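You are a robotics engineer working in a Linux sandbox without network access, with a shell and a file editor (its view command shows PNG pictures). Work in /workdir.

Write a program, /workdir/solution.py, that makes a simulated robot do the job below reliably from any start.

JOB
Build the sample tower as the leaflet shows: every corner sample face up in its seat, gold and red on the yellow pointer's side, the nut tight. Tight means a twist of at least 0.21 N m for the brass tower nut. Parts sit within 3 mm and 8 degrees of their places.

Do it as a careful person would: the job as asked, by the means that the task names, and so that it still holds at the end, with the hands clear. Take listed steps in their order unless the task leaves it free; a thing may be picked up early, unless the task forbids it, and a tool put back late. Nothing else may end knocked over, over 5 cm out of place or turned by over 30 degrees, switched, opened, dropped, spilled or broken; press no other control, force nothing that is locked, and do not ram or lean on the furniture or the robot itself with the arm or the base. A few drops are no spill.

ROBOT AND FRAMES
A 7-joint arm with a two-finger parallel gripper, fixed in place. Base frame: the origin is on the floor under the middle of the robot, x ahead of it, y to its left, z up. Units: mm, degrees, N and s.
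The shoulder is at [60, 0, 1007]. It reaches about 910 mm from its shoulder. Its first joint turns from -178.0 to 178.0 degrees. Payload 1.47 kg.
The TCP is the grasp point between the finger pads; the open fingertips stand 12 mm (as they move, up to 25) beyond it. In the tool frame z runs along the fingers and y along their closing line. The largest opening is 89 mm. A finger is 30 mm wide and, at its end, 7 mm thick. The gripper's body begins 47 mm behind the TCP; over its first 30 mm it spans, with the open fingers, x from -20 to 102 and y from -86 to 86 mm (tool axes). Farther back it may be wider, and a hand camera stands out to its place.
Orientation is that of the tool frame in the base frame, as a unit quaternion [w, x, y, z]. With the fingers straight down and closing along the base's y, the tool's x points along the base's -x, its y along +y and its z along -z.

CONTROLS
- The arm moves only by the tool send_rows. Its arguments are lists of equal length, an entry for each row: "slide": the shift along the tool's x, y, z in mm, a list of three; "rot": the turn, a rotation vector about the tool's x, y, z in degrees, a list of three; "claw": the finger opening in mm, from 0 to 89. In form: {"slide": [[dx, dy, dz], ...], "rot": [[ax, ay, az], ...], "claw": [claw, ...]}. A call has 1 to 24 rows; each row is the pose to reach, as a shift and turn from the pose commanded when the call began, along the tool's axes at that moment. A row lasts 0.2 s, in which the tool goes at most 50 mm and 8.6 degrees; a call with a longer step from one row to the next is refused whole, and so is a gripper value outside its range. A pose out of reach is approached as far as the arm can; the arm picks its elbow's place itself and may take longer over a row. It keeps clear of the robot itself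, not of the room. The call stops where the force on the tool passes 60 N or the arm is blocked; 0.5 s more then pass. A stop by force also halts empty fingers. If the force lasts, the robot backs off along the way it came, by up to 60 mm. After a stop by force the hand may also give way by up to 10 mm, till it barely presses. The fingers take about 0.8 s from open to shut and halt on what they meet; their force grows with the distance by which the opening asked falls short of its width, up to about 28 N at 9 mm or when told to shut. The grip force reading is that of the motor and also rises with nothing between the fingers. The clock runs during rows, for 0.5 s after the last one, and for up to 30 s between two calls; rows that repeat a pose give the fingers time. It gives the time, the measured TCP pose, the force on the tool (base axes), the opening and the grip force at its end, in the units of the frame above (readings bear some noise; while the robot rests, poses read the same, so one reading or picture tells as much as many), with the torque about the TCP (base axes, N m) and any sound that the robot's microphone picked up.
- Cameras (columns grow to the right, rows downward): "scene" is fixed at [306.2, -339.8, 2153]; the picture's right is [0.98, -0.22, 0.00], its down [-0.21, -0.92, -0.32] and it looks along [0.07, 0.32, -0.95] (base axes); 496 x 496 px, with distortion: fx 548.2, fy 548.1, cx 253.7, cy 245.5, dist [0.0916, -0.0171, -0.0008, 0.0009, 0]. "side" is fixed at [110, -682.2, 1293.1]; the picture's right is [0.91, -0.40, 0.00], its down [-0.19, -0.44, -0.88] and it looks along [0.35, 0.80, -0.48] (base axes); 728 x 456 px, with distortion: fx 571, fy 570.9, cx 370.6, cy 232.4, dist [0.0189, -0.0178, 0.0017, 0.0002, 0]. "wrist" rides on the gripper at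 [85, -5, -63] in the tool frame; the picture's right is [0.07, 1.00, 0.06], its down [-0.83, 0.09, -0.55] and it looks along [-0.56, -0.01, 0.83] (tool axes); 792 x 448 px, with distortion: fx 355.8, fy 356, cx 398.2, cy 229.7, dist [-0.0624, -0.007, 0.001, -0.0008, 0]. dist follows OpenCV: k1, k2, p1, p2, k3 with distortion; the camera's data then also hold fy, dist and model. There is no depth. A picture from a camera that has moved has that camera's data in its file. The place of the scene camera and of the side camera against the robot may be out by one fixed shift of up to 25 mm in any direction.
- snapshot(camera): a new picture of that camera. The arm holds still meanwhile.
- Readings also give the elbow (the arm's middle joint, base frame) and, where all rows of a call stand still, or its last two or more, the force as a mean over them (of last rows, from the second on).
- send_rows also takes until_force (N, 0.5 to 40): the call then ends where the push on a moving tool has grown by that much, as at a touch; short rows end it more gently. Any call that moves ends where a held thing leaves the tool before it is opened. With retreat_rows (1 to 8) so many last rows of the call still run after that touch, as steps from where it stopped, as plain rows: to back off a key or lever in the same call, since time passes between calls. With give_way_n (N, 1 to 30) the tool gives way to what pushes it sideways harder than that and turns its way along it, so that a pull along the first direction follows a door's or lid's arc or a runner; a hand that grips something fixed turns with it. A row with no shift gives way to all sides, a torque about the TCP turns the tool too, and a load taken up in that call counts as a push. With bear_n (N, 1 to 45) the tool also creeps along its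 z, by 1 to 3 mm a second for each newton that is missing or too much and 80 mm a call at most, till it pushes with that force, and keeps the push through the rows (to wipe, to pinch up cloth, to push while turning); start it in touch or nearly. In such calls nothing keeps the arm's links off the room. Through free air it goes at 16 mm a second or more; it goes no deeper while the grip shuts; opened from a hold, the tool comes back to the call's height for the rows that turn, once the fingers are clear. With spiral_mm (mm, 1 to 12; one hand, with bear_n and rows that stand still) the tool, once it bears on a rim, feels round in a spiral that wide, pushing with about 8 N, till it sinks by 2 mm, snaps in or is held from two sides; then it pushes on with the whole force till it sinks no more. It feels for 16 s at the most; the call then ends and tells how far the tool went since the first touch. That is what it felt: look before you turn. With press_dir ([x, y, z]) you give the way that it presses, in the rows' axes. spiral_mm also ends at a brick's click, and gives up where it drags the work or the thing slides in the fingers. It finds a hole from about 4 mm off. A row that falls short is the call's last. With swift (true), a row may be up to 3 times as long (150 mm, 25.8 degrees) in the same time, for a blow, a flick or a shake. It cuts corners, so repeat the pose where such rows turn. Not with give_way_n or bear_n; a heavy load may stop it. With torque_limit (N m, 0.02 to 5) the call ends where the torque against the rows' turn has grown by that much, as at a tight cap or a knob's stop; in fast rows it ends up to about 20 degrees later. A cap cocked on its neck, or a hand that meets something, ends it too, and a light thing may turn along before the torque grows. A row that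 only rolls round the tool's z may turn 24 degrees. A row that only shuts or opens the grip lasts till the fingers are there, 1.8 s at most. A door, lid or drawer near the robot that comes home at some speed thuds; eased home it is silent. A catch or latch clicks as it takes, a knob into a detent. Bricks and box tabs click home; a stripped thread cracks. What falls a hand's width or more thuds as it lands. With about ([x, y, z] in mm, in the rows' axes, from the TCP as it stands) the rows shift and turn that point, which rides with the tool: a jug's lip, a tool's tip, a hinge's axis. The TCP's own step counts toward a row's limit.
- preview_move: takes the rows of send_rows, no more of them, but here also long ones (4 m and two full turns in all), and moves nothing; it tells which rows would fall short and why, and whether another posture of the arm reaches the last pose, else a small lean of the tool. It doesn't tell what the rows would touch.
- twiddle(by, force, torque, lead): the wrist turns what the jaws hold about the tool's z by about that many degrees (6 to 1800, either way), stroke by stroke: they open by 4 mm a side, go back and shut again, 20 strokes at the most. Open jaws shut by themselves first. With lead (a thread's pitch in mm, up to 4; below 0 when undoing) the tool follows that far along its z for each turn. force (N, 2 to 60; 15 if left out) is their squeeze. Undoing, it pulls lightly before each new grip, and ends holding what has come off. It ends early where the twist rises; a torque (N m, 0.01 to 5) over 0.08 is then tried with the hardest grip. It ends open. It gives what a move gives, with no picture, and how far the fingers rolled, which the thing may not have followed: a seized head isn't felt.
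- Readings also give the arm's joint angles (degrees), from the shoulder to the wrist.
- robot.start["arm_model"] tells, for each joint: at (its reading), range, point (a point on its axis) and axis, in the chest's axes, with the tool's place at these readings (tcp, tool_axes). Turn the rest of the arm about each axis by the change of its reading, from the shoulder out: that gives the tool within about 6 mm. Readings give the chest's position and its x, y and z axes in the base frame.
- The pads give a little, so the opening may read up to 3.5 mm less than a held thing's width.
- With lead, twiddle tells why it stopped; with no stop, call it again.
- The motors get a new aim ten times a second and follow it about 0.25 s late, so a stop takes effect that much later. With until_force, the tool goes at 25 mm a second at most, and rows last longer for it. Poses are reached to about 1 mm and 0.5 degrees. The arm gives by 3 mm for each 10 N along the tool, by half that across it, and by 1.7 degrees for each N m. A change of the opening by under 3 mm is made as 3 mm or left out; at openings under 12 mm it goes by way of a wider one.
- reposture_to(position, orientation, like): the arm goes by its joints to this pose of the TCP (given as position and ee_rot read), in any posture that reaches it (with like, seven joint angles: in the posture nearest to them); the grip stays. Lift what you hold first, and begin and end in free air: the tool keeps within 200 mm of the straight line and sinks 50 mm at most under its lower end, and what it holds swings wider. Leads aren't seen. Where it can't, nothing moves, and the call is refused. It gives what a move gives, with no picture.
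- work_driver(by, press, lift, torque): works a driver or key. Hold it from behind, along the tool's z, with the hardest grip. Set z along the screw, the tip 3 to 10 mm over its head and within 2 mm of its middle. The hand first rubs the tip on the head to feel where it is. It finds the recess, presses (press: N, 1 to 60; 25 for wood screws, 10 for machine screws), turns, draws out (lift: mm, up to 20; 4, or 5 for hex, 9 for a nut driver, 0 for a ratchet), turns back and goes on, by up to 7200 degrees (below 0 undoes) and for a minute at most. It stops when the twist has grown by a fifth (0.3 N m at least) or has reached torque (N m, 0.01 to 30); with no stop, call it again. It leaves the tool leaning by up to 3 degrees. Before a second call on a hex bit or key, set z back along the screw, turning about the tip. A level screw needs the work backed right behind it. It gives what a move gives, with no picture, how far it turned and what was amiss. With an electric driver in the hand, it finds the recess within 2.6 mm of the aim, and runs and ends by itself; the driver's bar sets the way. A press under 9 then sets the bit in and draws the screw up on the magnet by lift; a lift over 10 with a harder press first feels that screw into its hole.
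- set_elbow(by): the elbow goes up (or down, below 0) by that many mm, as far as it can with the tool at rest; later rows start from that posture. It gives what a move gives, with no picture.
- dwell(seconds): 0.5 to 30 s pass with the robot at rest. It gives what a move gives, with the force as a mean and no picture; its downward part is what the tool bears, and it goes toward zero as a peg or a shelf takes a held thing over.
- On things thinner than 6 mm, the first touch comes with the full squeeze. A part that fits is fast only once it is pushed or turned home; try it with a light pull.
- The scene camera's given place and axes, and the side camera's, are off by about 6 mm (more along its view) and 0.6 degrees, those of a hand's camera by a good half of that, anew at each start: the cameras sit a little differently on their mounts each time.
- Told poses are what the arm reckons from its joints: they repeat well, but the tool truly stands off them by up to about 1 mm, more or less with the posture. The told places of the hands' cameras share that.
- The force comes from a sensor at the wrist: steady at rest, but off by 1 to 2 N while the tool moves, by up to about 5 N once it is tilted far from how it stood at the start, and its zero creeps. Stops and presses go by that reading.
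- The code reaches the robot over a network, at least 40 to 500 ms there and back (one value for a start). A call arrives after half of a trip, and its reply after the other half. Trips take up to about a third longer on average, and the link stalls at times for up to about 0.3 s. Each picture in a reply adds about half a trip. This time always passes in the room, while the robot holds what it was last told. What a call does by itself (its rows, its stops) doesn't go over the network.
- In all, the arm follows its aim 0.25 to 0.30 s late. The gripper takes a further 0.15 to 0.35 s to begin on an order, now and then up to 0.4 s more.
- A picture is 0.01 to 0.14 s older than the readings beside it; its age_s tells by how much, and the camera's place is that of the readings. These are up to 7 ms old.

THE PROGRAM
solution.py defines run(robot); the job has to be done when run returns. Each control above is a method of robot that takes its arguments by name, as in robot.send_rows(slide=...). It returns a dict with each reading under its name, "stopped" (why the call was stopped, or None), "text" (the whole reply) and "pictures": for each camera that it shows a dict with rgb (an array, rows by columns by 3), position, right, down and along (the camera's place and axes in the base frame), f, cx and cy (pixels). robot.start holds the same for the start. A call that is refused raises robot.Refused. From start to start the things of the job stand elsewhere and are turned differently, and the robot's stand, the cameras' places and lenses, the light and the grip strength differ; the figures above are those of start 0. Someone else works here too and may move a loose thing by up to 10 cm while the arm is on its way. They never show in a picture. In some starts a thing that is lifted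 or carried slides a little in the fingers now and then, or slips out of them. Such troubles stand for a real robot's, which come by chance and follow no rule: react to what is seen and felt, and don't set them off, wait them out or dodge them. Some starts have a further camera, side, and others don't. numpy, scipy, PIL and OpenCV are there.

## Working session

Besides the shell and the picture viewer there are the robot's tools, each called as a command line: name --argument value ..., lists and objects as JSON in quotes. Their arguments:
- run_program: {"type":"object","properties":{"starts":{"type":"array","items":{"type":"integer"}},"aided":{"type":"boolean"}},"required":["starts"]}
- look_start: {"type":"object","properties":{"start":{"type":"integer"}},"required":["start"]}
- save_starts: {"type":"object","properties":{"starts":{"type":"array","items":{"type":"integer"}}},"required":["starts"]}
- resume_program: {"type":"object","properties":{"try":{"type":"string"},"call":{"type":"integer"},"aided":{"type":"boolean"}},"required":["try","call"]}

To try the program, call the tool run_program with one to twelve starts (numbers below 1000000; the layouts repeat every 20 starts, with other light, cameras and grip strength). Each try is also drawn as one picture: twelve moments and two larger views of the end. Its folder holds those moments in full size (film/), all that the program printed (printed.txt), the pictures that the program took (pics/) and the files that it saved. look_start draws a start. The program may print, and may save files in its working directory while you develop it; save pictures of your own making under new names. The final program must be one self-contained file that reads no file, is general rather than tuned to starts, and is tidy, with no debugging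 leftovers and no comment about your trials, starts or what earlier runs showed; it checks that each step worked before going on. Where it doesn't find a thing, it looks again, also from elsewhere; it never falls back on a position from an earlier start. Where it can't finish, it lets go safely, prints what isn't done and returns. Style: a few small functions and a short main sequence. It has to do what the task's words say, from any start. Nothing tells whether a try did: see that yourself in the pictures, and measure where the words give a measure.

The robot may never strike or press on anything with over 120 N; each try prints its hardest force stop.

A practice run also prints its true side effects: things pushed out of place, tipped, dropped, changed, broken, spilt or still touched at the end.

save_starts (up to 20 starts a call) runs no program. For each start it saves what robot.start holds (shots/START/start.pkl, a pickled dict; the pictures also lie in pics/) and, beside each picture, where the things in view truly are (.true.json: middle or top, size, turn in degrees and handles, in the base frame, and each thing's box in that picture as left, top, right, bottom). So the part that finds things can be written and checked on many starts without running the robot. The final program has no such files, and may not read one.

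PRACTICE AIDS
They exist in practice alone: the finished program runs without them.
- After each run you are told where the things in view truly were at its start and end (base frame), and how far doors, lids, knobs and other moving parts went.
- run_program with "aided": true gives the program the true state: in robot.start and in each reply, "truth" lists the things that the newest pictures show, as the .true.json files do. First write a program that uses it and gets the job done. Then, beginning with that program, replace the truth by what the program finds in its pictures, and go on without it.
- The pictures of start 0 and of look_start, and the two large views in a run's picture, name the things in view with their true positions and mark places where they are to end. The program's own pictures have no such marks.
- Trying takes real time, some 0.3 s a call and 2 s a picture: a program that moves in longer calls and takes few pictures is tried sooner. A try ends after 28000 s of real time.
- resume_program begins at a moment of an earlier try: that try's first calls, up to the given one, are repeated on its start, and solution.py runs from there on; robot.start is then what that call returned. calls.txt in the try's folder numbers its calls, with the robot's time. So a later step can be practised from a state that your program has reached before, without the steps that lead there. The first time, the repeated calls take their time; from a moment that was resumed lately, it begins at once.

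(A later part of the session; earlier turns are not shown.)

View /workdir/v/a.png

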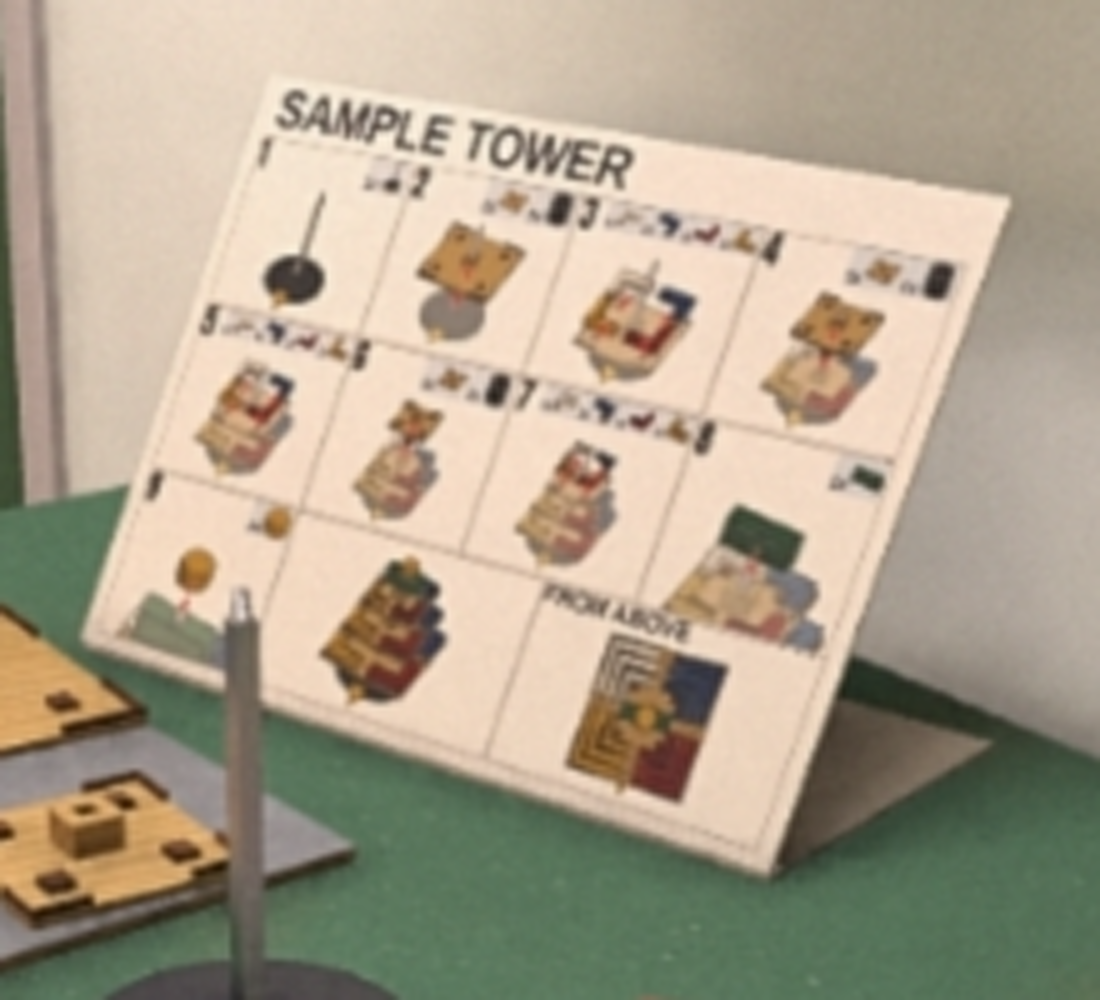

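View /workdir/v/b.png

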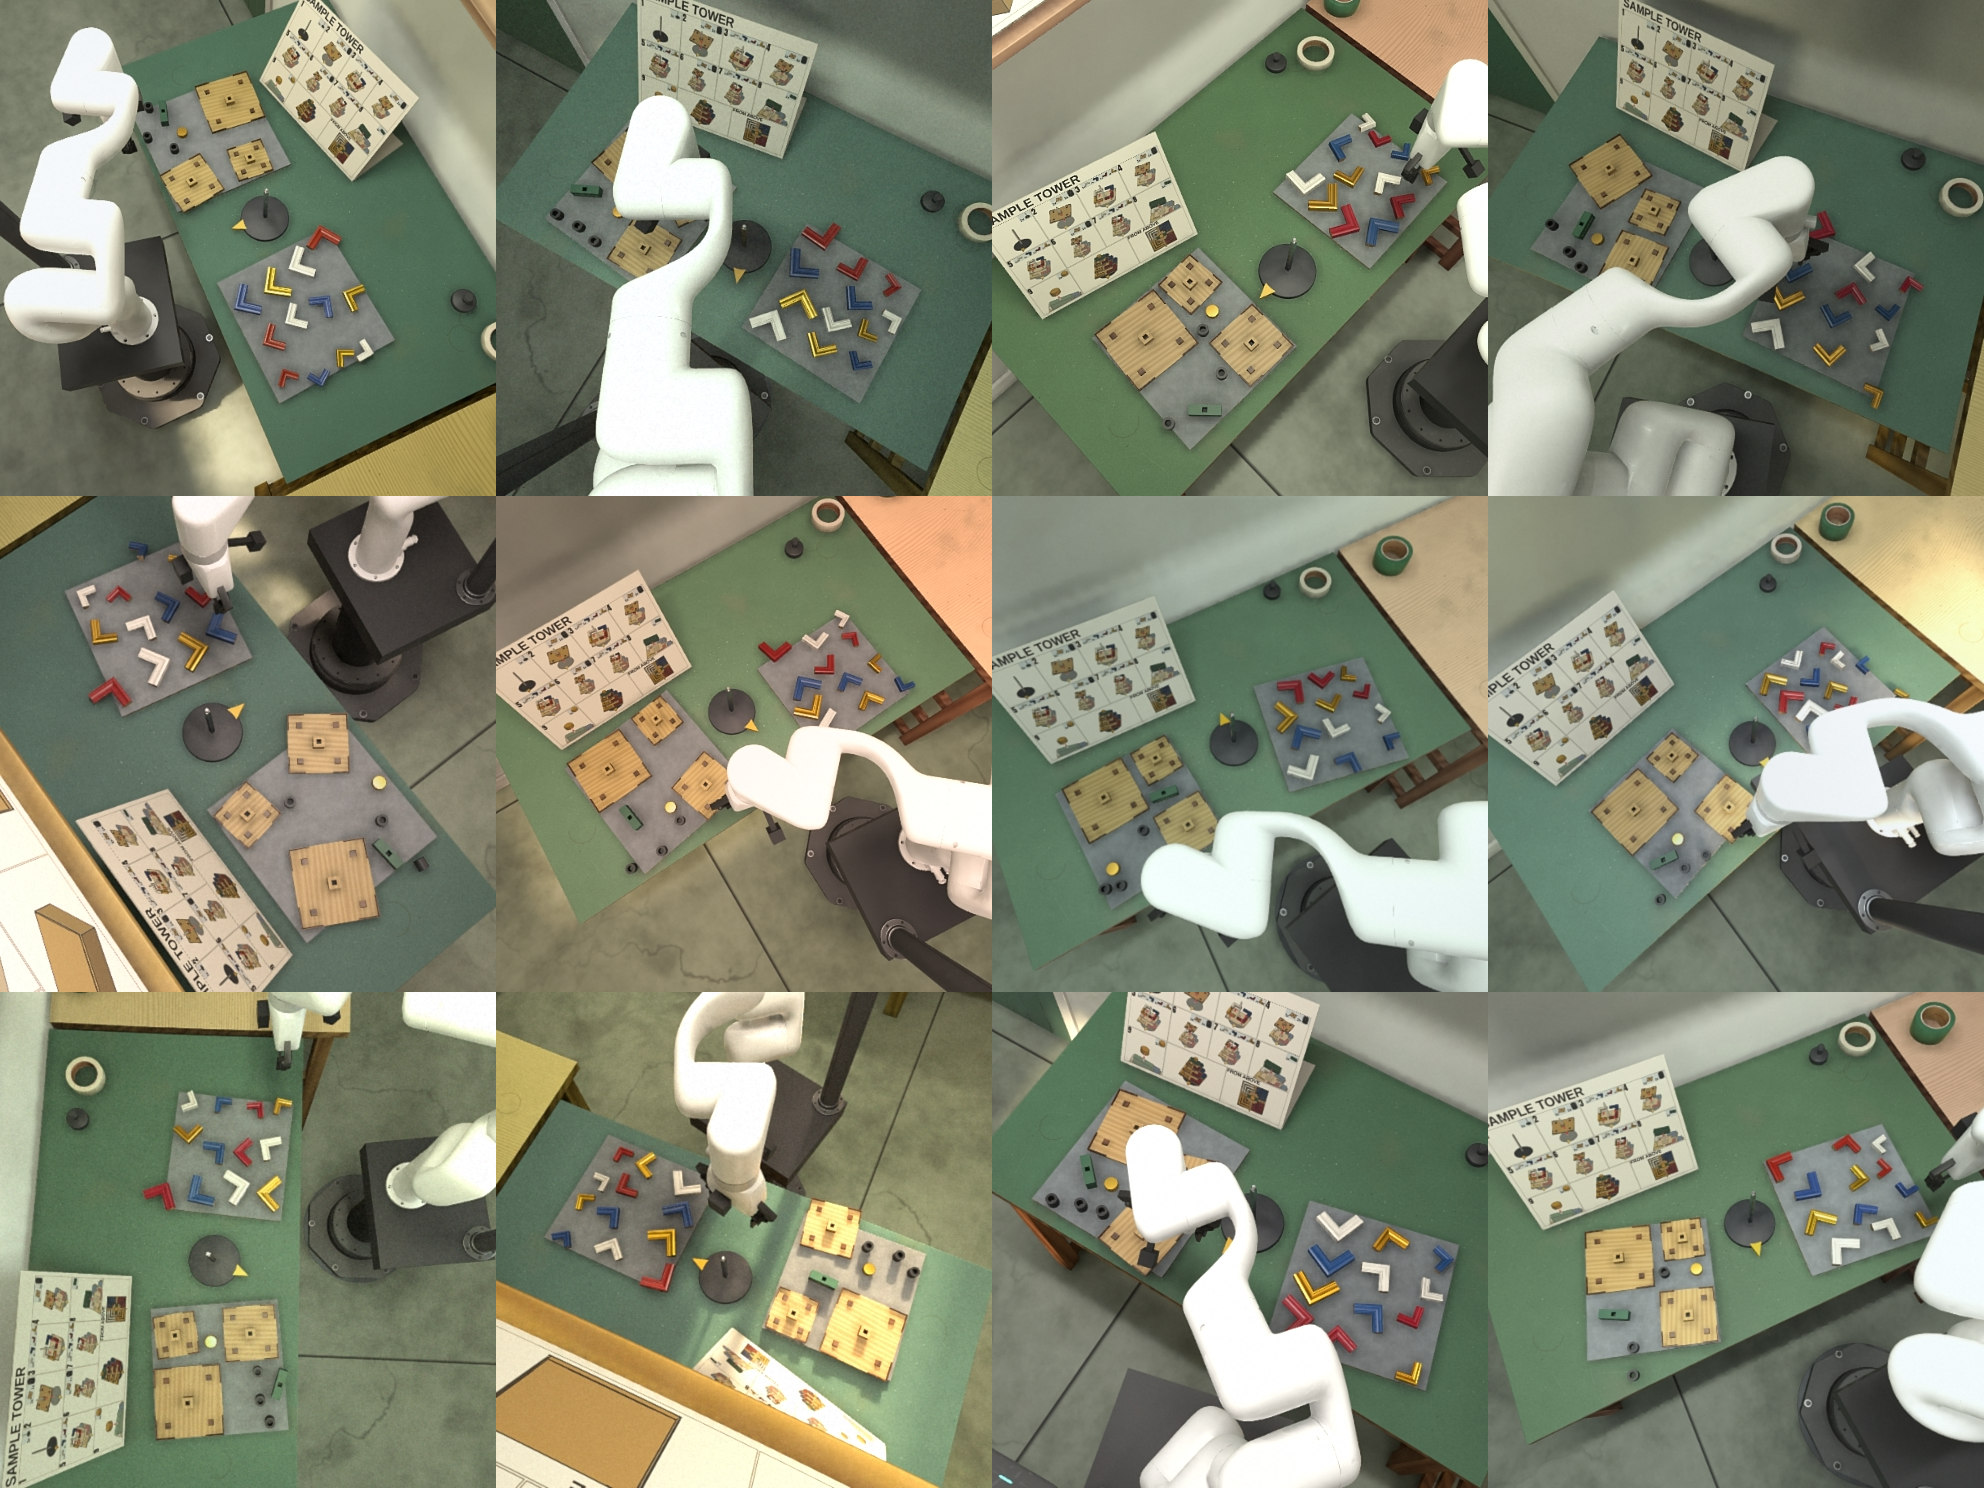

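```bash
cd /workdir; mkdir -p dev; cat > dev/base.py <<'E'
import numpy as np, cv2, pickle, json
from scipy.spatial.transform import Rotation as Rot

def quat_to_mat(q):
    return Rot.from_quat([q[1], q[2], q[3], q[0]]).as_matrix()
def down(yaw, pitch=0.0):
    return Rot.from_euler('z', yaw, degrees=True).as_matrix() @ np.diag([-1., 1., -1.]) @ Rot.from_euler('y', pitch, degrees=True).as_matrix()
class Cam:
    def __init__(s, p):
        s.rgb = p.get('rgb'); s.pos = np.array(p['position'], float)
        R = np.array([p['right'], p['down'], p['along']], float)
        u, _, vt = np.linalg.svd(R); s.R = u @ vt
        s.K = np.array([[p['f'], 0, p['cx']], [0, p.get('fy', p['f']), p['cy']], [0, 0, 1.]])
        s.dist = np.array(p.get('dist', np.zeros(5)), float)
    def project(s, P):
        P = np.asarray(P, float); c = (P - s.pos) @ s.R.T
        x = c[..., 0] / c[..., 2]; y = c[..., 1] / c[..., 2]; r2 = x * x + y * y
        k1, k2, p1, p2, k3 = s.dist; g = 1 + r2 * (k1 + r2 * (k2 + r2 * k3))
        return np.stack([s.K[0, 0] * (x * g + 2 * p1 * x * y + p2 * (r2 + 2 * x * x)) + s.K[0, 2], s.K[1, 1] * (y * g + p1 * (r2 + 2 * y * y) + 2 * p2 * x * y) + s.K[1, 2]], -1)
    def rays(s, uv):
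        n = cv2.undistortPoints(np.asarray(uv, float).reshape(-1, 1, 2), s.K, s.dist).reshape(-1, 2)
        d = np.c_[n, np.ones(len(n))] @ s.R
        return d / np.linalg.norm(d, axis=1)[:, None]
    def on_plane(s, uv, z):
        d = s.rays(uv); return s.pos + d * ((z - s.pos[2]) / d[:, 2])[:, None]
def tri(obs):
    A = np.zeros((3, 3)); b = np.zeros(3)
    for c, uv in obs:
        d = c.rays([uv])[0]; M = np.eye(3) - np.outer(d, d); A += M; b += M @ c.pos
    return np.linalg.solve(A, b)
class Arm:
    def __init__(s, robot):
        s.r = robot; s.last = robot.start
        s.p = np.array(robot.start['position'], float); s.R = quat_to_mat(robot.start['ee_rot']); s.claw = min(89., robot.start['gripper_width'])
        s.log=[]
    def rows(s, poses, claw=None, **kw):
        if claw is not None: s.claw = float(claw)
        sl = [(s.R.T @ (p - s.p)).tolist() for p, R in poses]
        ro = [Rot.from_matrix(s.R.T @ R).as_rotvec(degrees=True).tolist() for p, R in poses]
        o = s.r.send_rows(slide=sl, rot=ro, claw=[s.claw] * len(sl), **kw); s.last = o
        if o['stopped'] or kw: s.sync()
        else: s.p, s.R = np.array(poses[-1][0], float), poses[-1][1]
        return o
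    def sync(s):
        s.p = np.array(s.last['position'], float); s.R = quat_to_mat(s.last['ee_rot'])
    def move(s, p, R=None, claw=None, step=45., astep=8., **kw):
        p = np.array(p, float); R = s.R if R is None else R
        rv = Rot.from_matrix(s.R.T @ R).as_rotvec()
        n = max(1, int(np.ceil(max(np.linalg.norm(p - s.p) / step, np.degrees(np.linalg.norm(rv)) / astep))))
        poses = [(s.p + (p - s.p) * k / n, s.R @ Rot.from_rotvec(rv * k / n).as_matrix()) for k in range(1, n + 1)]
        for i in range(0, n, 24):
            o = s.rows(poses[i:i + 24], claw, **kw)
            if o['stopped']: break
        return o
    def snap(s, cam='wrist', tag=''):
        o = s.r.snapshot(camera=cam); s.log.append((tag,o)); pickle.dump(s.log, open('log.pkl','wb')); return o
E
cat > /tmp/c.py <<'E'
import sys; sys.path.insert(0,'dev')
from base import *
s=pickle.load(open('shots/0/start.pkl','rb'))
a=Cam(s['pictures']['scene']); b=Cam(s['pictures']['side'])
for u,v in zip([(302,0), (418,96), (352,180), (260,77)],[(354,45), (502,70), (455,205), (315,158)]): print(tri([(a,u),(b,v)]))
for i in range(20):
    s=pickle.load(open(f'shots/{i}/start.pkl','rb')); w=Cam(s['pictures']['wrist']); R=quat_to_mat(s['ee_rot'])
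    T={}
    import glob
    for f in glob.glob(f'shots/{i}/pics/*.true.json'):
        for t in json.load(open(f))['things']: T[(t['name'],tuple(t['centre']))]=t
    ft=[t for t in T.values() if t['name']=='tower foot'][0]
    print(i,np.round(R.T@(w.pos-s['position']),1),np.round(w.R[2]@R,2),np.round(w.R[0]@R,2),w.K[0,0],Cam(s['pictures']['scene']).pos,ft['centre'],ft['size'],ft['yaw'],ft['foot_top_z'],[(t['name'],t['tilt']) for t in T.values() if t['tilt']>1], len(T))
print(set(k[0] for k in T))
E
python3 /tmp/c.py
```

```text
[ 654.61187746  650.05827547 1022.46156903]
[ 858.02841498  323.81972265 1011.98285243]
[724.40398354 258.18190831 750.73372657]
[545.22749053 650.31463836 746.44434933]
0 [ 86.1  -4.7 -62. ] [-0.56 -0.01  0.83] [0.07 1.   0.06] 355.8 [ 306.2 -339.8 2153. ] [438.0, 200.0, 839.0] [134.0, 162.0, 190.0] -83.0 [744.0, 934.0] [] 16
1 [ 86.7  -1.6 -62. ] [-0.48 -0.04  0.88] [-0.1   1.   -0.01] 217.5 [ 232.1   11.1 1813.9] [418.0, 158.0, 838.0] [140.0, 169.0, 199.0] -63.0 [739.0, 938.0] [] 16
2 [ 94.1   2.4 -67.8] [-0.45  0.01  0.89] [0.04 1.   0.01] 220.1 [ 263.9  669.2 2139.3] [545.0, 250.0, 847.0] [141.0, 170.0, 200.0] -178.0 [747.0, 947.0] [] 16
3 [ 90.2  -3.2 -66.6] [-0.55  0.    0.83] [0.07 1.   0.04] 192.2 [ 215.9  -71.5 1808.7] [522.0, 67.0, 838.0] [132.0, 160.0, 188.0] 65.0 [745.0, 932.0] [('large red corner sample', 9), ('small gold corner sample', 18)] 16
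4 [ 94.1  -0.  -63.1] [-0.44  0.03  0.9 ] [ 0.04  1.   -0.01] 241.7 [ 645.7  529.8 2178.7] [563.0, 198.0, 841.0] [130.0, 158.0, 185.0] -75.0 [748.0, 934.0] [('black sleeve', 90)] 16
5 [ 87.4  -1.7 -64.4] [-0.48 -0.01  0.88] [0.05 1.   0.04] 223.3 [ 276.2  393.7 1828.1] [582.0, 289.0, 838.0] [133.0, 161.0, 189.0] -64.0 [743.0, 932.0] [('large red corner sample', 9)] 16
6 [ 90.9   3.8 -66.1] [-0.52 -0.02  0.85] [-0.08  1.   -0.02] 250.4 [ 261.2  257.6 1773.2] [629.0, 26.0, 829.0] [136.0, 165.0, 193.0] 76.0 [733.0, 926.0] [] 16
7 [ 86.8   2.3 -62.4] [-0.46  0.03  0.89] [0.09 1.   0.01] 241.9 [ 138.   417.5 1777.1] [385.0, 195.0, 835.0] [131.0, 158.0, 186.0] -91.0 [742.0, 928.0] [('small gold corner sample', 6)] 16
8 [ 90.1   0.4 -67.3] [-0.5   0.03  0.87] [0.1  0.99 0.02] 242.4 [ 528.9  259.6 1865.1] [588.0, 164.0, 833.0] [139.0, 169.0, 198.0] -119.0 [734.0, 932.0] [('large red corner sample', 10)] 16
9 [ 91.6  -6.2 -65.4] [-0.55 -0.01  0.84] [0.05 1.   0.04] 235.4 [ 647.8  398.9 1833.4] [484.0, 231.0, 841.0] [135.0, 163.0, 191.0] 8.0 [746.0, 937.0] [] 16
10 [ 86.8   3.1 -65.1] [-0.51  0.05  0.86] [ 0.01  1.   -0.06] 211.6 [  19.5  -79.6 2150.9] [519.0, 73.0, 843.0] [138.0, 167.0, 196.0] -114.0 [745.0, 941.0] [] 16
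11 [ 88.2   3.9 -66.2] [-0.44 -0.03  0.9 ] [0.01 1.   0.03] 231.4 [ 251.8  449.2 1804.1] [596.0, 203.0, 823.0] [131.0, 159.0, 186.0] -103.0 [730.0, 917.0] [] 16
12 [ 85.6  -4.7 -62. ] [-0.45  0.06  0.89] [-0.05  1.   -0.09] 229.4 [ 862.1  142.9 2126.8] [530.0, 19.0, 840.0] [140.0, 170.0, 199.0] -74.0 [740.0, 939.0] [] 16
13 [ 90.6  -2.3 -66.5] [-0.46 -0.02  0.89] [-0.1   0.99 -0.03] 284.9 [ 366.1  454.6 1813.3] [465.0, 246.0, 828.0] [137.0, 166.0, 194.0] -75.0 [731.0, 925.0] [] 16
14 [ 89.9   6.  -66.6] [-0.56  0.05  0.83] [0.1  1.   0.01] 173.9 [ 132.9   12.3 2152.3] [482.0, 39.0, 826.0] [134.0, 162.0, 190.0] -81.0 [731.0, 921.0] [('small gold corner sample', 22)] 16
15 [ 92.2  -1.1 -65. ] [-0.51 -0.07  0.86] [-0.07  1.    0.04] 199.1 [ 190.   201.4 2188.8] [577.0, 267.0, 842.0] [135.0, 164.0, 192.0] -92.0 [746.0, 938.0] [('large red corner sample', 8)] 16
16 [ 92.    3.1 -65.5] [-0.51  0.06  0.85] [ 0.12  0.99 -0.  ] 232.7 [ 202.4  314.2 1825.9] [472.0, 335.0, 832.0] [132.0, 159.0, 187.0] 16.0 [738.0, 925.0] [] 16
17 [ 86.4  -6.4 -64.8] [-0.58  0.03  0.82] [0.1  0.99 0.03] 275.7 [ 326.8  140.5 1877.5] [578.0, 99.0, 844.0] [139.0, 168.0, 198.0] -108.0 [745.0, 943.0] [] 16
18 [ 90.3  -2.2 -64.1] [-0.45  0.04  0.89] [ 0.06  1.   -0.02] 202.6 [ 217.4  277.8 1873.5] [448.0, 163.0, 837.0] [135.0, 163.0, 191.0] 72.0 [741.0, 932.0] [] 16
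19 [ 94.    1.  -63.3] [-0.53 -0.06  0.85] [-0.04  1.    0.05] 200.8 [ 210.   343.3 1792.5] [549.0, 231.0, 828.0] [136.0, 165.0, 193.0] -67.0 [731.0, 925.0] [('large red corner sample', 9)] 16
{'large white corner sample', 'medium white corner sample', 'large gold corner sample', 'large red corner sample', 'black sleeve', 'small gold corner sample', 'large tier', 'medium gold corner sample', 'medium tier', 'tower foot', 'medium blue corner sample', 'medium red corner sample', 'small tier', 'large blue corner sample'}
```

View /workdir/v/c.png

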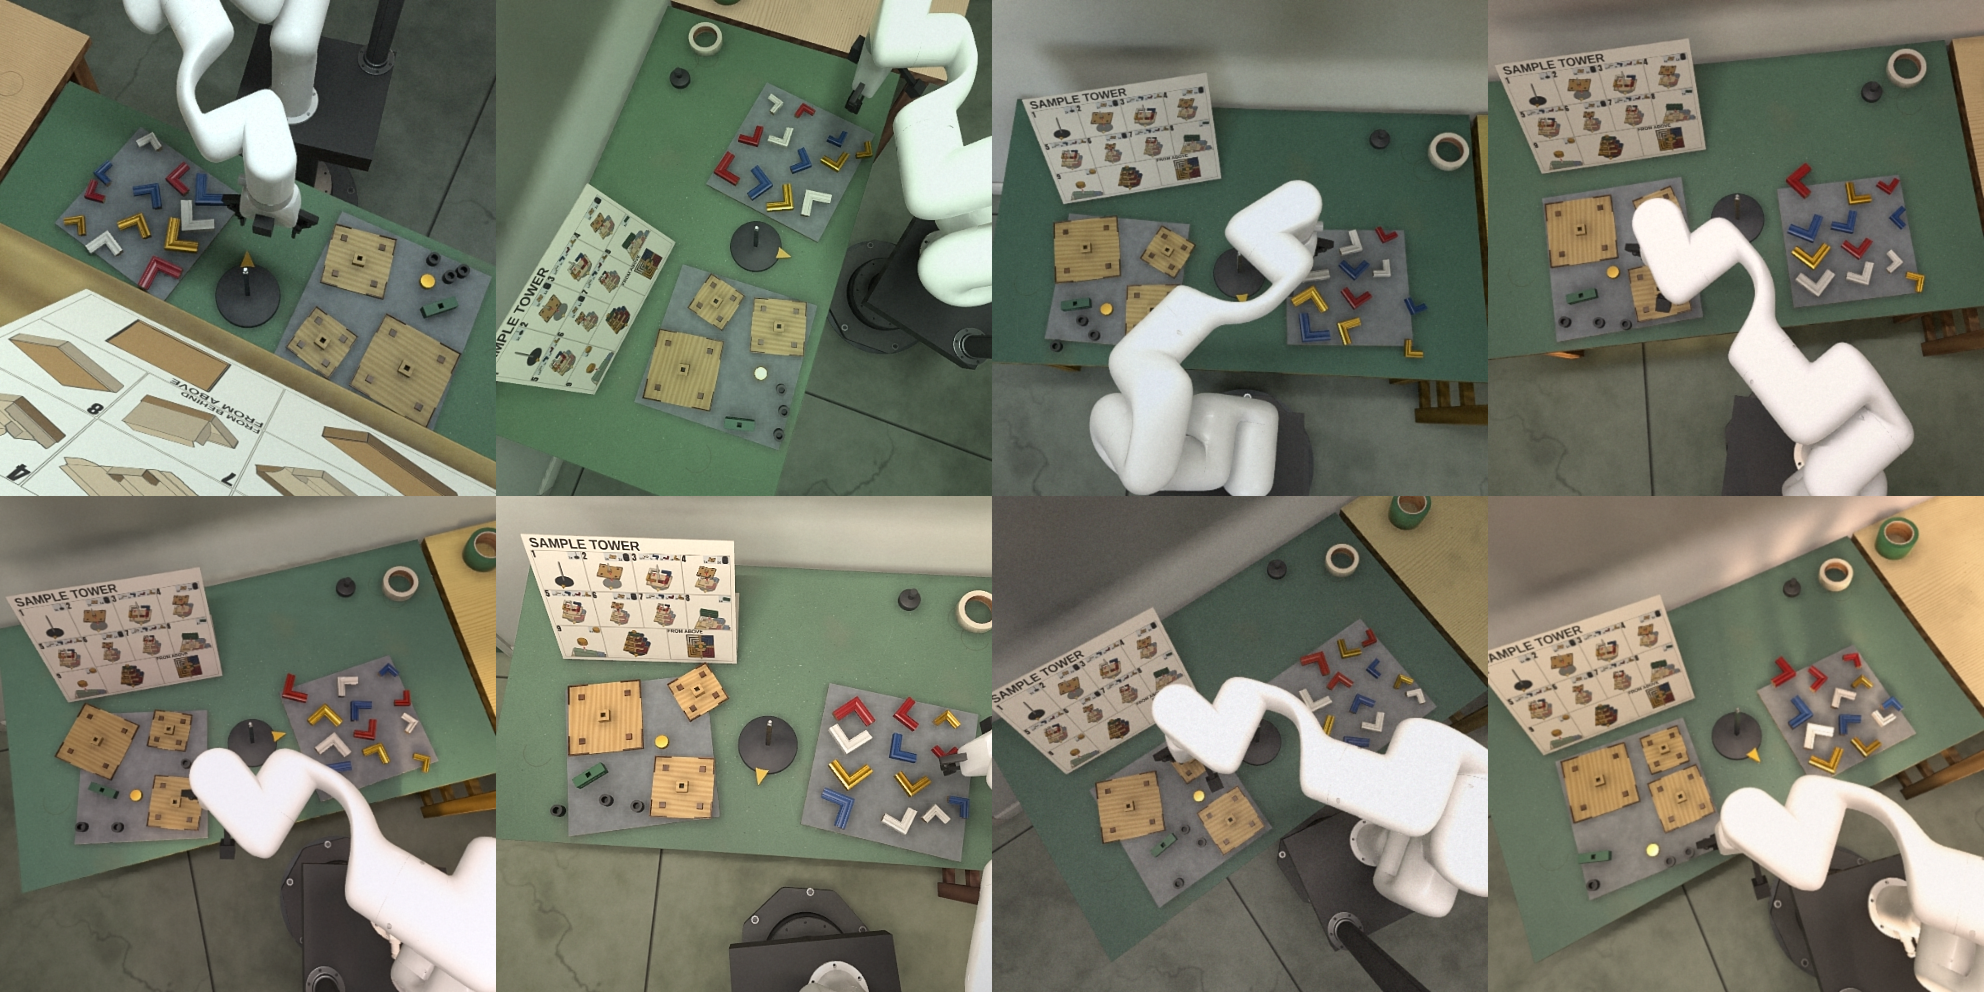

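```bash
cd /workdir; cat > dev/e1.py <<'E'
def run(robot):
    a = Arm(robot)
    w = Cam(robot.start['pictures']['wrist']); cp = a.R.T @ (w.pos - a.p); cd = a.R.T @ w.R[2]
    def look(pt, yaw, pitch, dist, tag=''):
        R = down(yaw, pitch); p = np.array(pt) - R @ (cp + cd * dist)
        o = a.move(p, R); print(tag, np.round(p), o['stopped'], o['position'], list(o['pictures']), o['t']); o = a.snap(tag=tag); print(o['t'])
        return o
    c = np.array([700, 485, 882.]); h = np.array([.416, -.91, 0]); u = np.array([.45, .2, .87])
    look(c, 24, -26, 330, 'all')
    for j in (70, -70):
        for i in (-130, 0, 130) if j > 0 else (130, 0, -130):
            look(c + h * i + u * j, 24, -26, 175, 'cell')
    o=a.move([450, 450, 1050], down(0)); print(o['text'])
    look([432, 577, 760], 7, 20, 210, 'large')
    look([432, 577, 760], 7, 0, 170, 'large')
    look([449, 380, 760], 7, 0, 150, 'small')
    a.move(a.p + [0, 0, 100])
    look([250, 520, 760], 40, 0, 170, 'bits')
    look([250, 540, 760], 90, 0, 160, 'bits')
    a.move([300, 400, 1050], down(0))
    look([438, 200, 920], 0, 0, 160, 'rod')
    a.move([300, 200, 1000])
    look([438, 200, 830], 0, -15, 230, 'rod')
    a.move([300, 200, 1000]); a.move([400, 0, 1000])
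    look([446, 13, 760], -20, 0, 160, 'samples')
    look([406, -124, 760], -20, 0, 150, 'samples')
    look([562, -212, 760], -20, 0, 150, 'samples')
    look([500, -80, 760], 0, 30, 280, 'samples')
E
cat dev/base.py dev/e1.py > solution.py
```

```text
(no output)
```

run_program --starts '[0]' --aided true

```text
start 0: the program crashed; ended at 3 s after 2 calls; force stops 0; side effects: none; picture: runs/002_start0/film.png
truly, at the start (base frame, mm): tower foot middle [438.0, 200.0, 839.0], turned -83.0 degrees; black sleeve middle [199.0, 603.0, 764.0], turned -172.0 degrees; large tier middle [432.0, 577.0, 764.0], turned -173.0 degrees; large gold corner sample middle [446.0, 13.0, 761.0], turned -21.0 degrees; large red corner sample middle [589.0, 95.0, 761.0], turned -135.0 degrees; large blue corner sample middle [362.0, -15.0, 761.0], turned -25.0 degrees; large white corner sample middle [525.0, 53.0, 761.0], turned -31.0 degrees; black sleeve middle [179.0, 507.0, 764.0], turned 48.0 degrees; medium tier middle [276.0, 345.0, 764.0], turned -160.0 degrees; medium gold corner sample middle [632.0, -72.0, 761.0], turned -80.0 degrees; medium red corner sample middle [406.0, -124.0, 761.0], turned -28.0 degrees; medium blue corner sample middle [535.0, -75.0, 761.0], turned 174.0 degrees; medium white corner sample middle [473.0, -84.0, 761.0], turned -27.0 degrees; black sleeve middle [247.0, 457.0, 764.0], turned -169.0 degrees; small tier middle [449.0, 380.0, 764.0], turned 8.0 degrees; small gold corner sample middle [562.0, -212.0, 760.0], turned -103.0 degrees
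truly, at the end (base frame, mm): tower foot middle [438.0, 200.0, 839.0], turned -83.0 degrees; black sleeve middle [199.0, 603.0, 764.0], turned -172.0 degrees; large tier middle [432.0, 577.0, 764.0], turned -173.0 degrees; large gold corner sample middle [446.0, 13.0, 761.0], turned -21.0 degrees; large red corner sample middle [589.0, 95.0, 761.0], turned -135.0 degrees; large blue corner sample middle [362.0, -15.0, 761.0], turned -25.0 degrees; large white corner sample middle [525.0, 53.0, 761.0], turned -31.0 degrees; black sleeve middle [179.0, 507.0, 764.0], turned 48.0 degrees; medium tier middle [276.0, 345.0, 764.0], turned -160.0 degrees; medium gold corner sample middle [632.0, -72.0, 761.0], turned -80.0 degrees; medium red corner sample middle [406.0, -124.0, 761.0], turned -28.0 degrees; medium blue corner sample middle [535.0, -75.0, 761.0], turned 174.0 degrees; medium white corner sample middle [473.0, -84.0, 761.0], turned -27.0 degrees; black sleeve middle [247.0, 457.0, 764.0], turned -169.0 degrees; small tier middle [449.0, 380.0, 764.0], turned 8.0 degrees; small gold corner sample middle [562.0, -212.0, 760.0], turned -103.0 degrees
all [ 532.  418. 1030.] None [532.7, 417.5, 1030.1] [] 2.5
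Traceback (most recent call last):
  File "solution.py", line 65, in run
    look(c, 24, -26, 330, 'all')
    ~~~~^^^^^^^^^^^^^^^^^^^^^^^^
  File "solution.py", line 62, in look
    o = a.move(p, R); print(tag, np.round(p), o['stopped'], o['position'], list(o['pictures']), o['t']); o = a.snap(tag=tag); print(o['t'])
                                                                                                                                    ~^^^^^
KeyError: 't'
```

```bash
cd /workdir; sed -i "s/; print(o\['t'\])$/; print(list(o))/" dev/e1.py; cat dev/base.py dev/e1.py > solution.py
```

```text
(no output)
```

run_program --starts '[0]' --aided true

```text
start 0: the program ran to its end; ended at 49 s after 42 calls; force stops 0; side effects: none; picture: runs/003_start0/film.png
truly, at the start (base frame, mm): tower foot middle [438.0, 200.0, 839.0], turned -83.0 degrees; black sleeve middle [199.0, 603.0, 764.0], turned -172.0 degrees; large tier middle [432.0, 577.0, 764.0], turned -173.0 degrees; large gold corner sample middle [446.0, 13.0, 761.0], turned -21.0 degrees; large red corner sample middle [589.0, 95.0, 761.0], turned -135.0 degrees; large blue corner sample middle [362.0, -15.0, 761.0], turned -25.0 degrees; large white corner sample middle [525.0, 53.0, 761.0], turned -31.0 degrees; black sleeve middle [179.0, 507.0, 764.0], turned 48.0 degrees; medium tier middle [276.0, 345.0, 764.0], turned -160.0 degrees; medium gold corner sample middle [632.0, -72.0, 761.0], turned -80.0 degrees; medium red corner sample middle [406.0, -124.0, 761.0], turned -28.0 degrees; medium blue corner sample middle [535.0, -75.0, 761.0], turned 174.0 degrees; medium white corner sample middle [473.0, -84.0, 761.0], turned -27.0 degrees; black sleeve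 middle [247.0, 457.0, 764.0], turned -169.0 degrees; small tier middle [449.0, 380.0, 764.0], turned 8.0 degrees; small gold corner sample middle [562.0, -212.0, 760.0], turned -103.0 degrees
truly, at the end (base frame, mm): tower foot middle [438.0, 200.0, 839.0], turned -83.0 degrees; black sleeve middle [199.0, 603.0, 764.0], turned -172.0 degrees; large tier middle [432.0, 577.0, 764.0], turned -173.0 degrees; large gold corner sample middle [446.0, 13.0, 761.0], turned -21.0 degrees; large red corner sample middle [589.0, 95.0, 761.0], turned -135.0 degrees; large blue corner sample middle [362.0, -15.0, 761.0], turned -25.0 degrees; large white corner sample middle [525.0, 53.0, 761.0], turned -31.0 degrees; black sleeve middle [179.0, 507.0, 764.0], turned 48.0 degrees; medium tier middle [276.0, 345.0, 764.0], turned -160.0 degrees; medium gold corner sample middle [632.0, -72.0, 761.0], turned -80.0 degrees; medium red corner sample middle [406.0, -124.0, 761.0], turned -28.0 degrees; medium blue corner sample middle [535.0, -75.0, 761.0], turned 174.0 degrees; medium white corner sample middle [473.0, -84.0, 761.0], turned -27.0 degrees; black sleeve middle [247.0, 457.0, 764.0], turned -169.0 degrees; small tier middle [449.0, 380.0, 764.0], turned 8.0 degrees; small gold corner sample middle [562.0, -212.0, 760.0], turned -103.0 degrees
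all [ 532.  418. 1030.] None [532.7, 417.5, 1030.1] [] 2.5
['stopped', 'text', 'taken', 'truth', 'pictures']
cell [ 632.  604. 1013.] None [610.1, 561.9, 1017.4] [] 5.0
['stopped', 'text', 'taken', 'truth', 'pictures']
cell [ 686.  486. 1013.] None [664.4, 444.1, 1016.8] [] 7.3
['stopped', 'text', 'taken', 'truth', 'pictures']
cell [ 741.  367. 1013.] None [717.2, 328.1, 1016.4] [] 9.4
['stopped', 'text', 'taken', 'truth', 'pictures']
cell [678. 339. 891.] None [655.9, 298.1, 894.7] [] 11.8
['stopped', 'text', 'taken', 'truth', 'pictures']
cell [623. 458. 891.] None [602.8, 415.1, 895.0] [] 13.9
['stopped', 'text', 'taken', 'truth', 'pictures']
cell [569. 576. 891.] None [547.5, 533.5, 894.9] [] 15.4
['stopped', 'text', 'taken', 'truth', 'pictures']
t: 17.5
position: [428.6, 406.4, 1052.7]
ee_rot: [0.003, 0.001, 1.0, 0.0]
ft_force: [0.2, -0.2, 0.1]
torque: [0.02, 0.04, 0.0]
gripper_width: 88.8
grasp_force: 0.1
joint angles: [41.1, 14.0, 8.0, 85.6, -2.3, 80.3, -130.6]
elbow: [145.9, 84.8, 1279.1]
joints allow a turn about the tool's z of: [310.0, -40.0]
chest position: [0.1, 0.0, 1006.9]
chest axes: [[1.0, 0.0, 0.0], [0.0, 1.0, 0.0], [0.0, 0.0, 1.0]]
large [441. 585. 876.] None [420.4, 541.8, 882.0] [] 19.1
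['stopped', 'text', 'taken', 'truth', 'pictures']
large [423. 582. 839.] None [402.3, 538.7, 842.8] [] 20.6
['stopped', 'text', 'taken', 'truth', 'pictures']
small [451. 386. 823.] None [429.0, 345.4, 825.2] [] 23.1
['stopped', 'text', 'taken', 'truth', 'pictures']
bits [240. 519. 839.] None [218.9, 478.4, 841.5] [] 27.2
['stopped', 'text', 'taken', 'truth', 'pictures']
bits [244. 537. 831.] None [223.7, 496.0, 833.6] [] 29.5
['stopped', 'text', 'taken', 'truth', 'pictures']
rod [435. 206. 991.] None [412.9, 164.2, 993.2] [] 35.3
['stopped', 'text', 'taken', 'truth', 'pictures']
rod [364. 207. 944.] None [342.2, 165.0, 946.0] [] 37.8
['stopped', 'text', 'taken', 'truth', 'pictures']
samples [445.  20. 831.] None [423.0, -21.2, 832.5] [] 42.3
['stopped', 'text', 'taken', 'truth', 'pictures']
samples [ 411. -119.  823.] None [388.1, -160.9, 824.0] [] 43.9
['stopped', 'text', 'taken', 'truth', 'pictures']
samples [ 567. -207.  823.] None [544.3, -248.7, 825.0] [] 46.4
['stopped', 'text', 'taken', 'truth', 'pictures']
samples [525. -73. 943.] None [502.8, -114.3, 944.6] [] 49.0
['stopped', 'text', 'taken', 'truth', 'pictures']
```

```bash
cd /workdir; ls runs/003_start0 runs/003_start0/pics | head -80; cat runs/003_start0/calls.txt | head; cat > dev/mont.py <<'E'
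import sys, cv2, numpy as np
def mont(ims, cols, out, scale=1):
    ims=[cv2.imread(i) if isinstance(i,str) else i for i in ims]
    if scale!=1: ims=[cv2.resize(i,None,fx=scale,fy=scale,interpolation=cv2.INTER_CUBIC if scale>1 else cv2.INTER_AREA) for i in ims]
    h=max(i.shape[0] for i in ims); w=max(i.shape[1] for i in ims)
    rows=(len(ims)+cols-1)//cols; M=np.zeros((rows*h,cols*w,3),np.uint8)
    for k,i in enumerate(ims):
        if i.ndim==2: i=np.dstack([i]*3)
        M[k//cols*h:k//cols*h+i.shape[0],k%cols*w:k%cols*w+i.shape[1]]=i
    cv2.imwrite(out,M)
if __name__=='__main__':
    mont(sys.argv[4:],int(sys.argv[2]),sys.argv[1],float(sys.argv[3]))
E
F=($(ls runs/003_start0/pics/*wrist.png)); echo ${#F[@]}; python3 dev/mont.py v/a.png 2 1.2 ${F[@]:2:6}; python3 dev/mont.py v/b.png 2 1.2 ${F[@]:8:6};  python3 dev/mont.py v/c.png 2 1.2 ${F[@]:14:6}
```

```text
runs/003_start0:
calls.txt
film
film.png
log.pkl
pics
printed.txt
solution.py

runs/003_start0/pics:
000_scene.json
000_scene.png
000_side.json
000_side.png
000_wrist.json
000_wrist.png
002_wrist.json
002_wrist.png
005_wrist.json
005_wrist.png
007_wrist.json
007_wrist.png
009_wrist.json
009_wrist.png
012_wrist.json
012_wrist.png
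014_wrist.json
014_wrist.png
016_wrist.json
016_wrist.png
020_wrist.json
020_wrist.png
022_wrist.json
022_wrist.png
025_wrist.json
025_wrist.png
028_wrist.json
028_wrist.png
031_wrist.json
031_wrist.png
035_wrist.json
035_wrist.png
038_wrist.json
038_wrist.png
043_wrist.json
043_wrist.png
045_wrist.json
045_wrist.png
048_wrist.json
048_wrist.png
050_wrist.json
050_wrist.png
1 2.5 s send_rows
2 2.6 s snapshot
3 5.0 s send_rows
4 5.1 s snapshot
5 7.3 s send_rows
6 7.3 s snapshot
7 9.4 s send_rows
8 9.5 s snapshot
9 11.8 s send_rows
10 11.9 s snapshot
19
```

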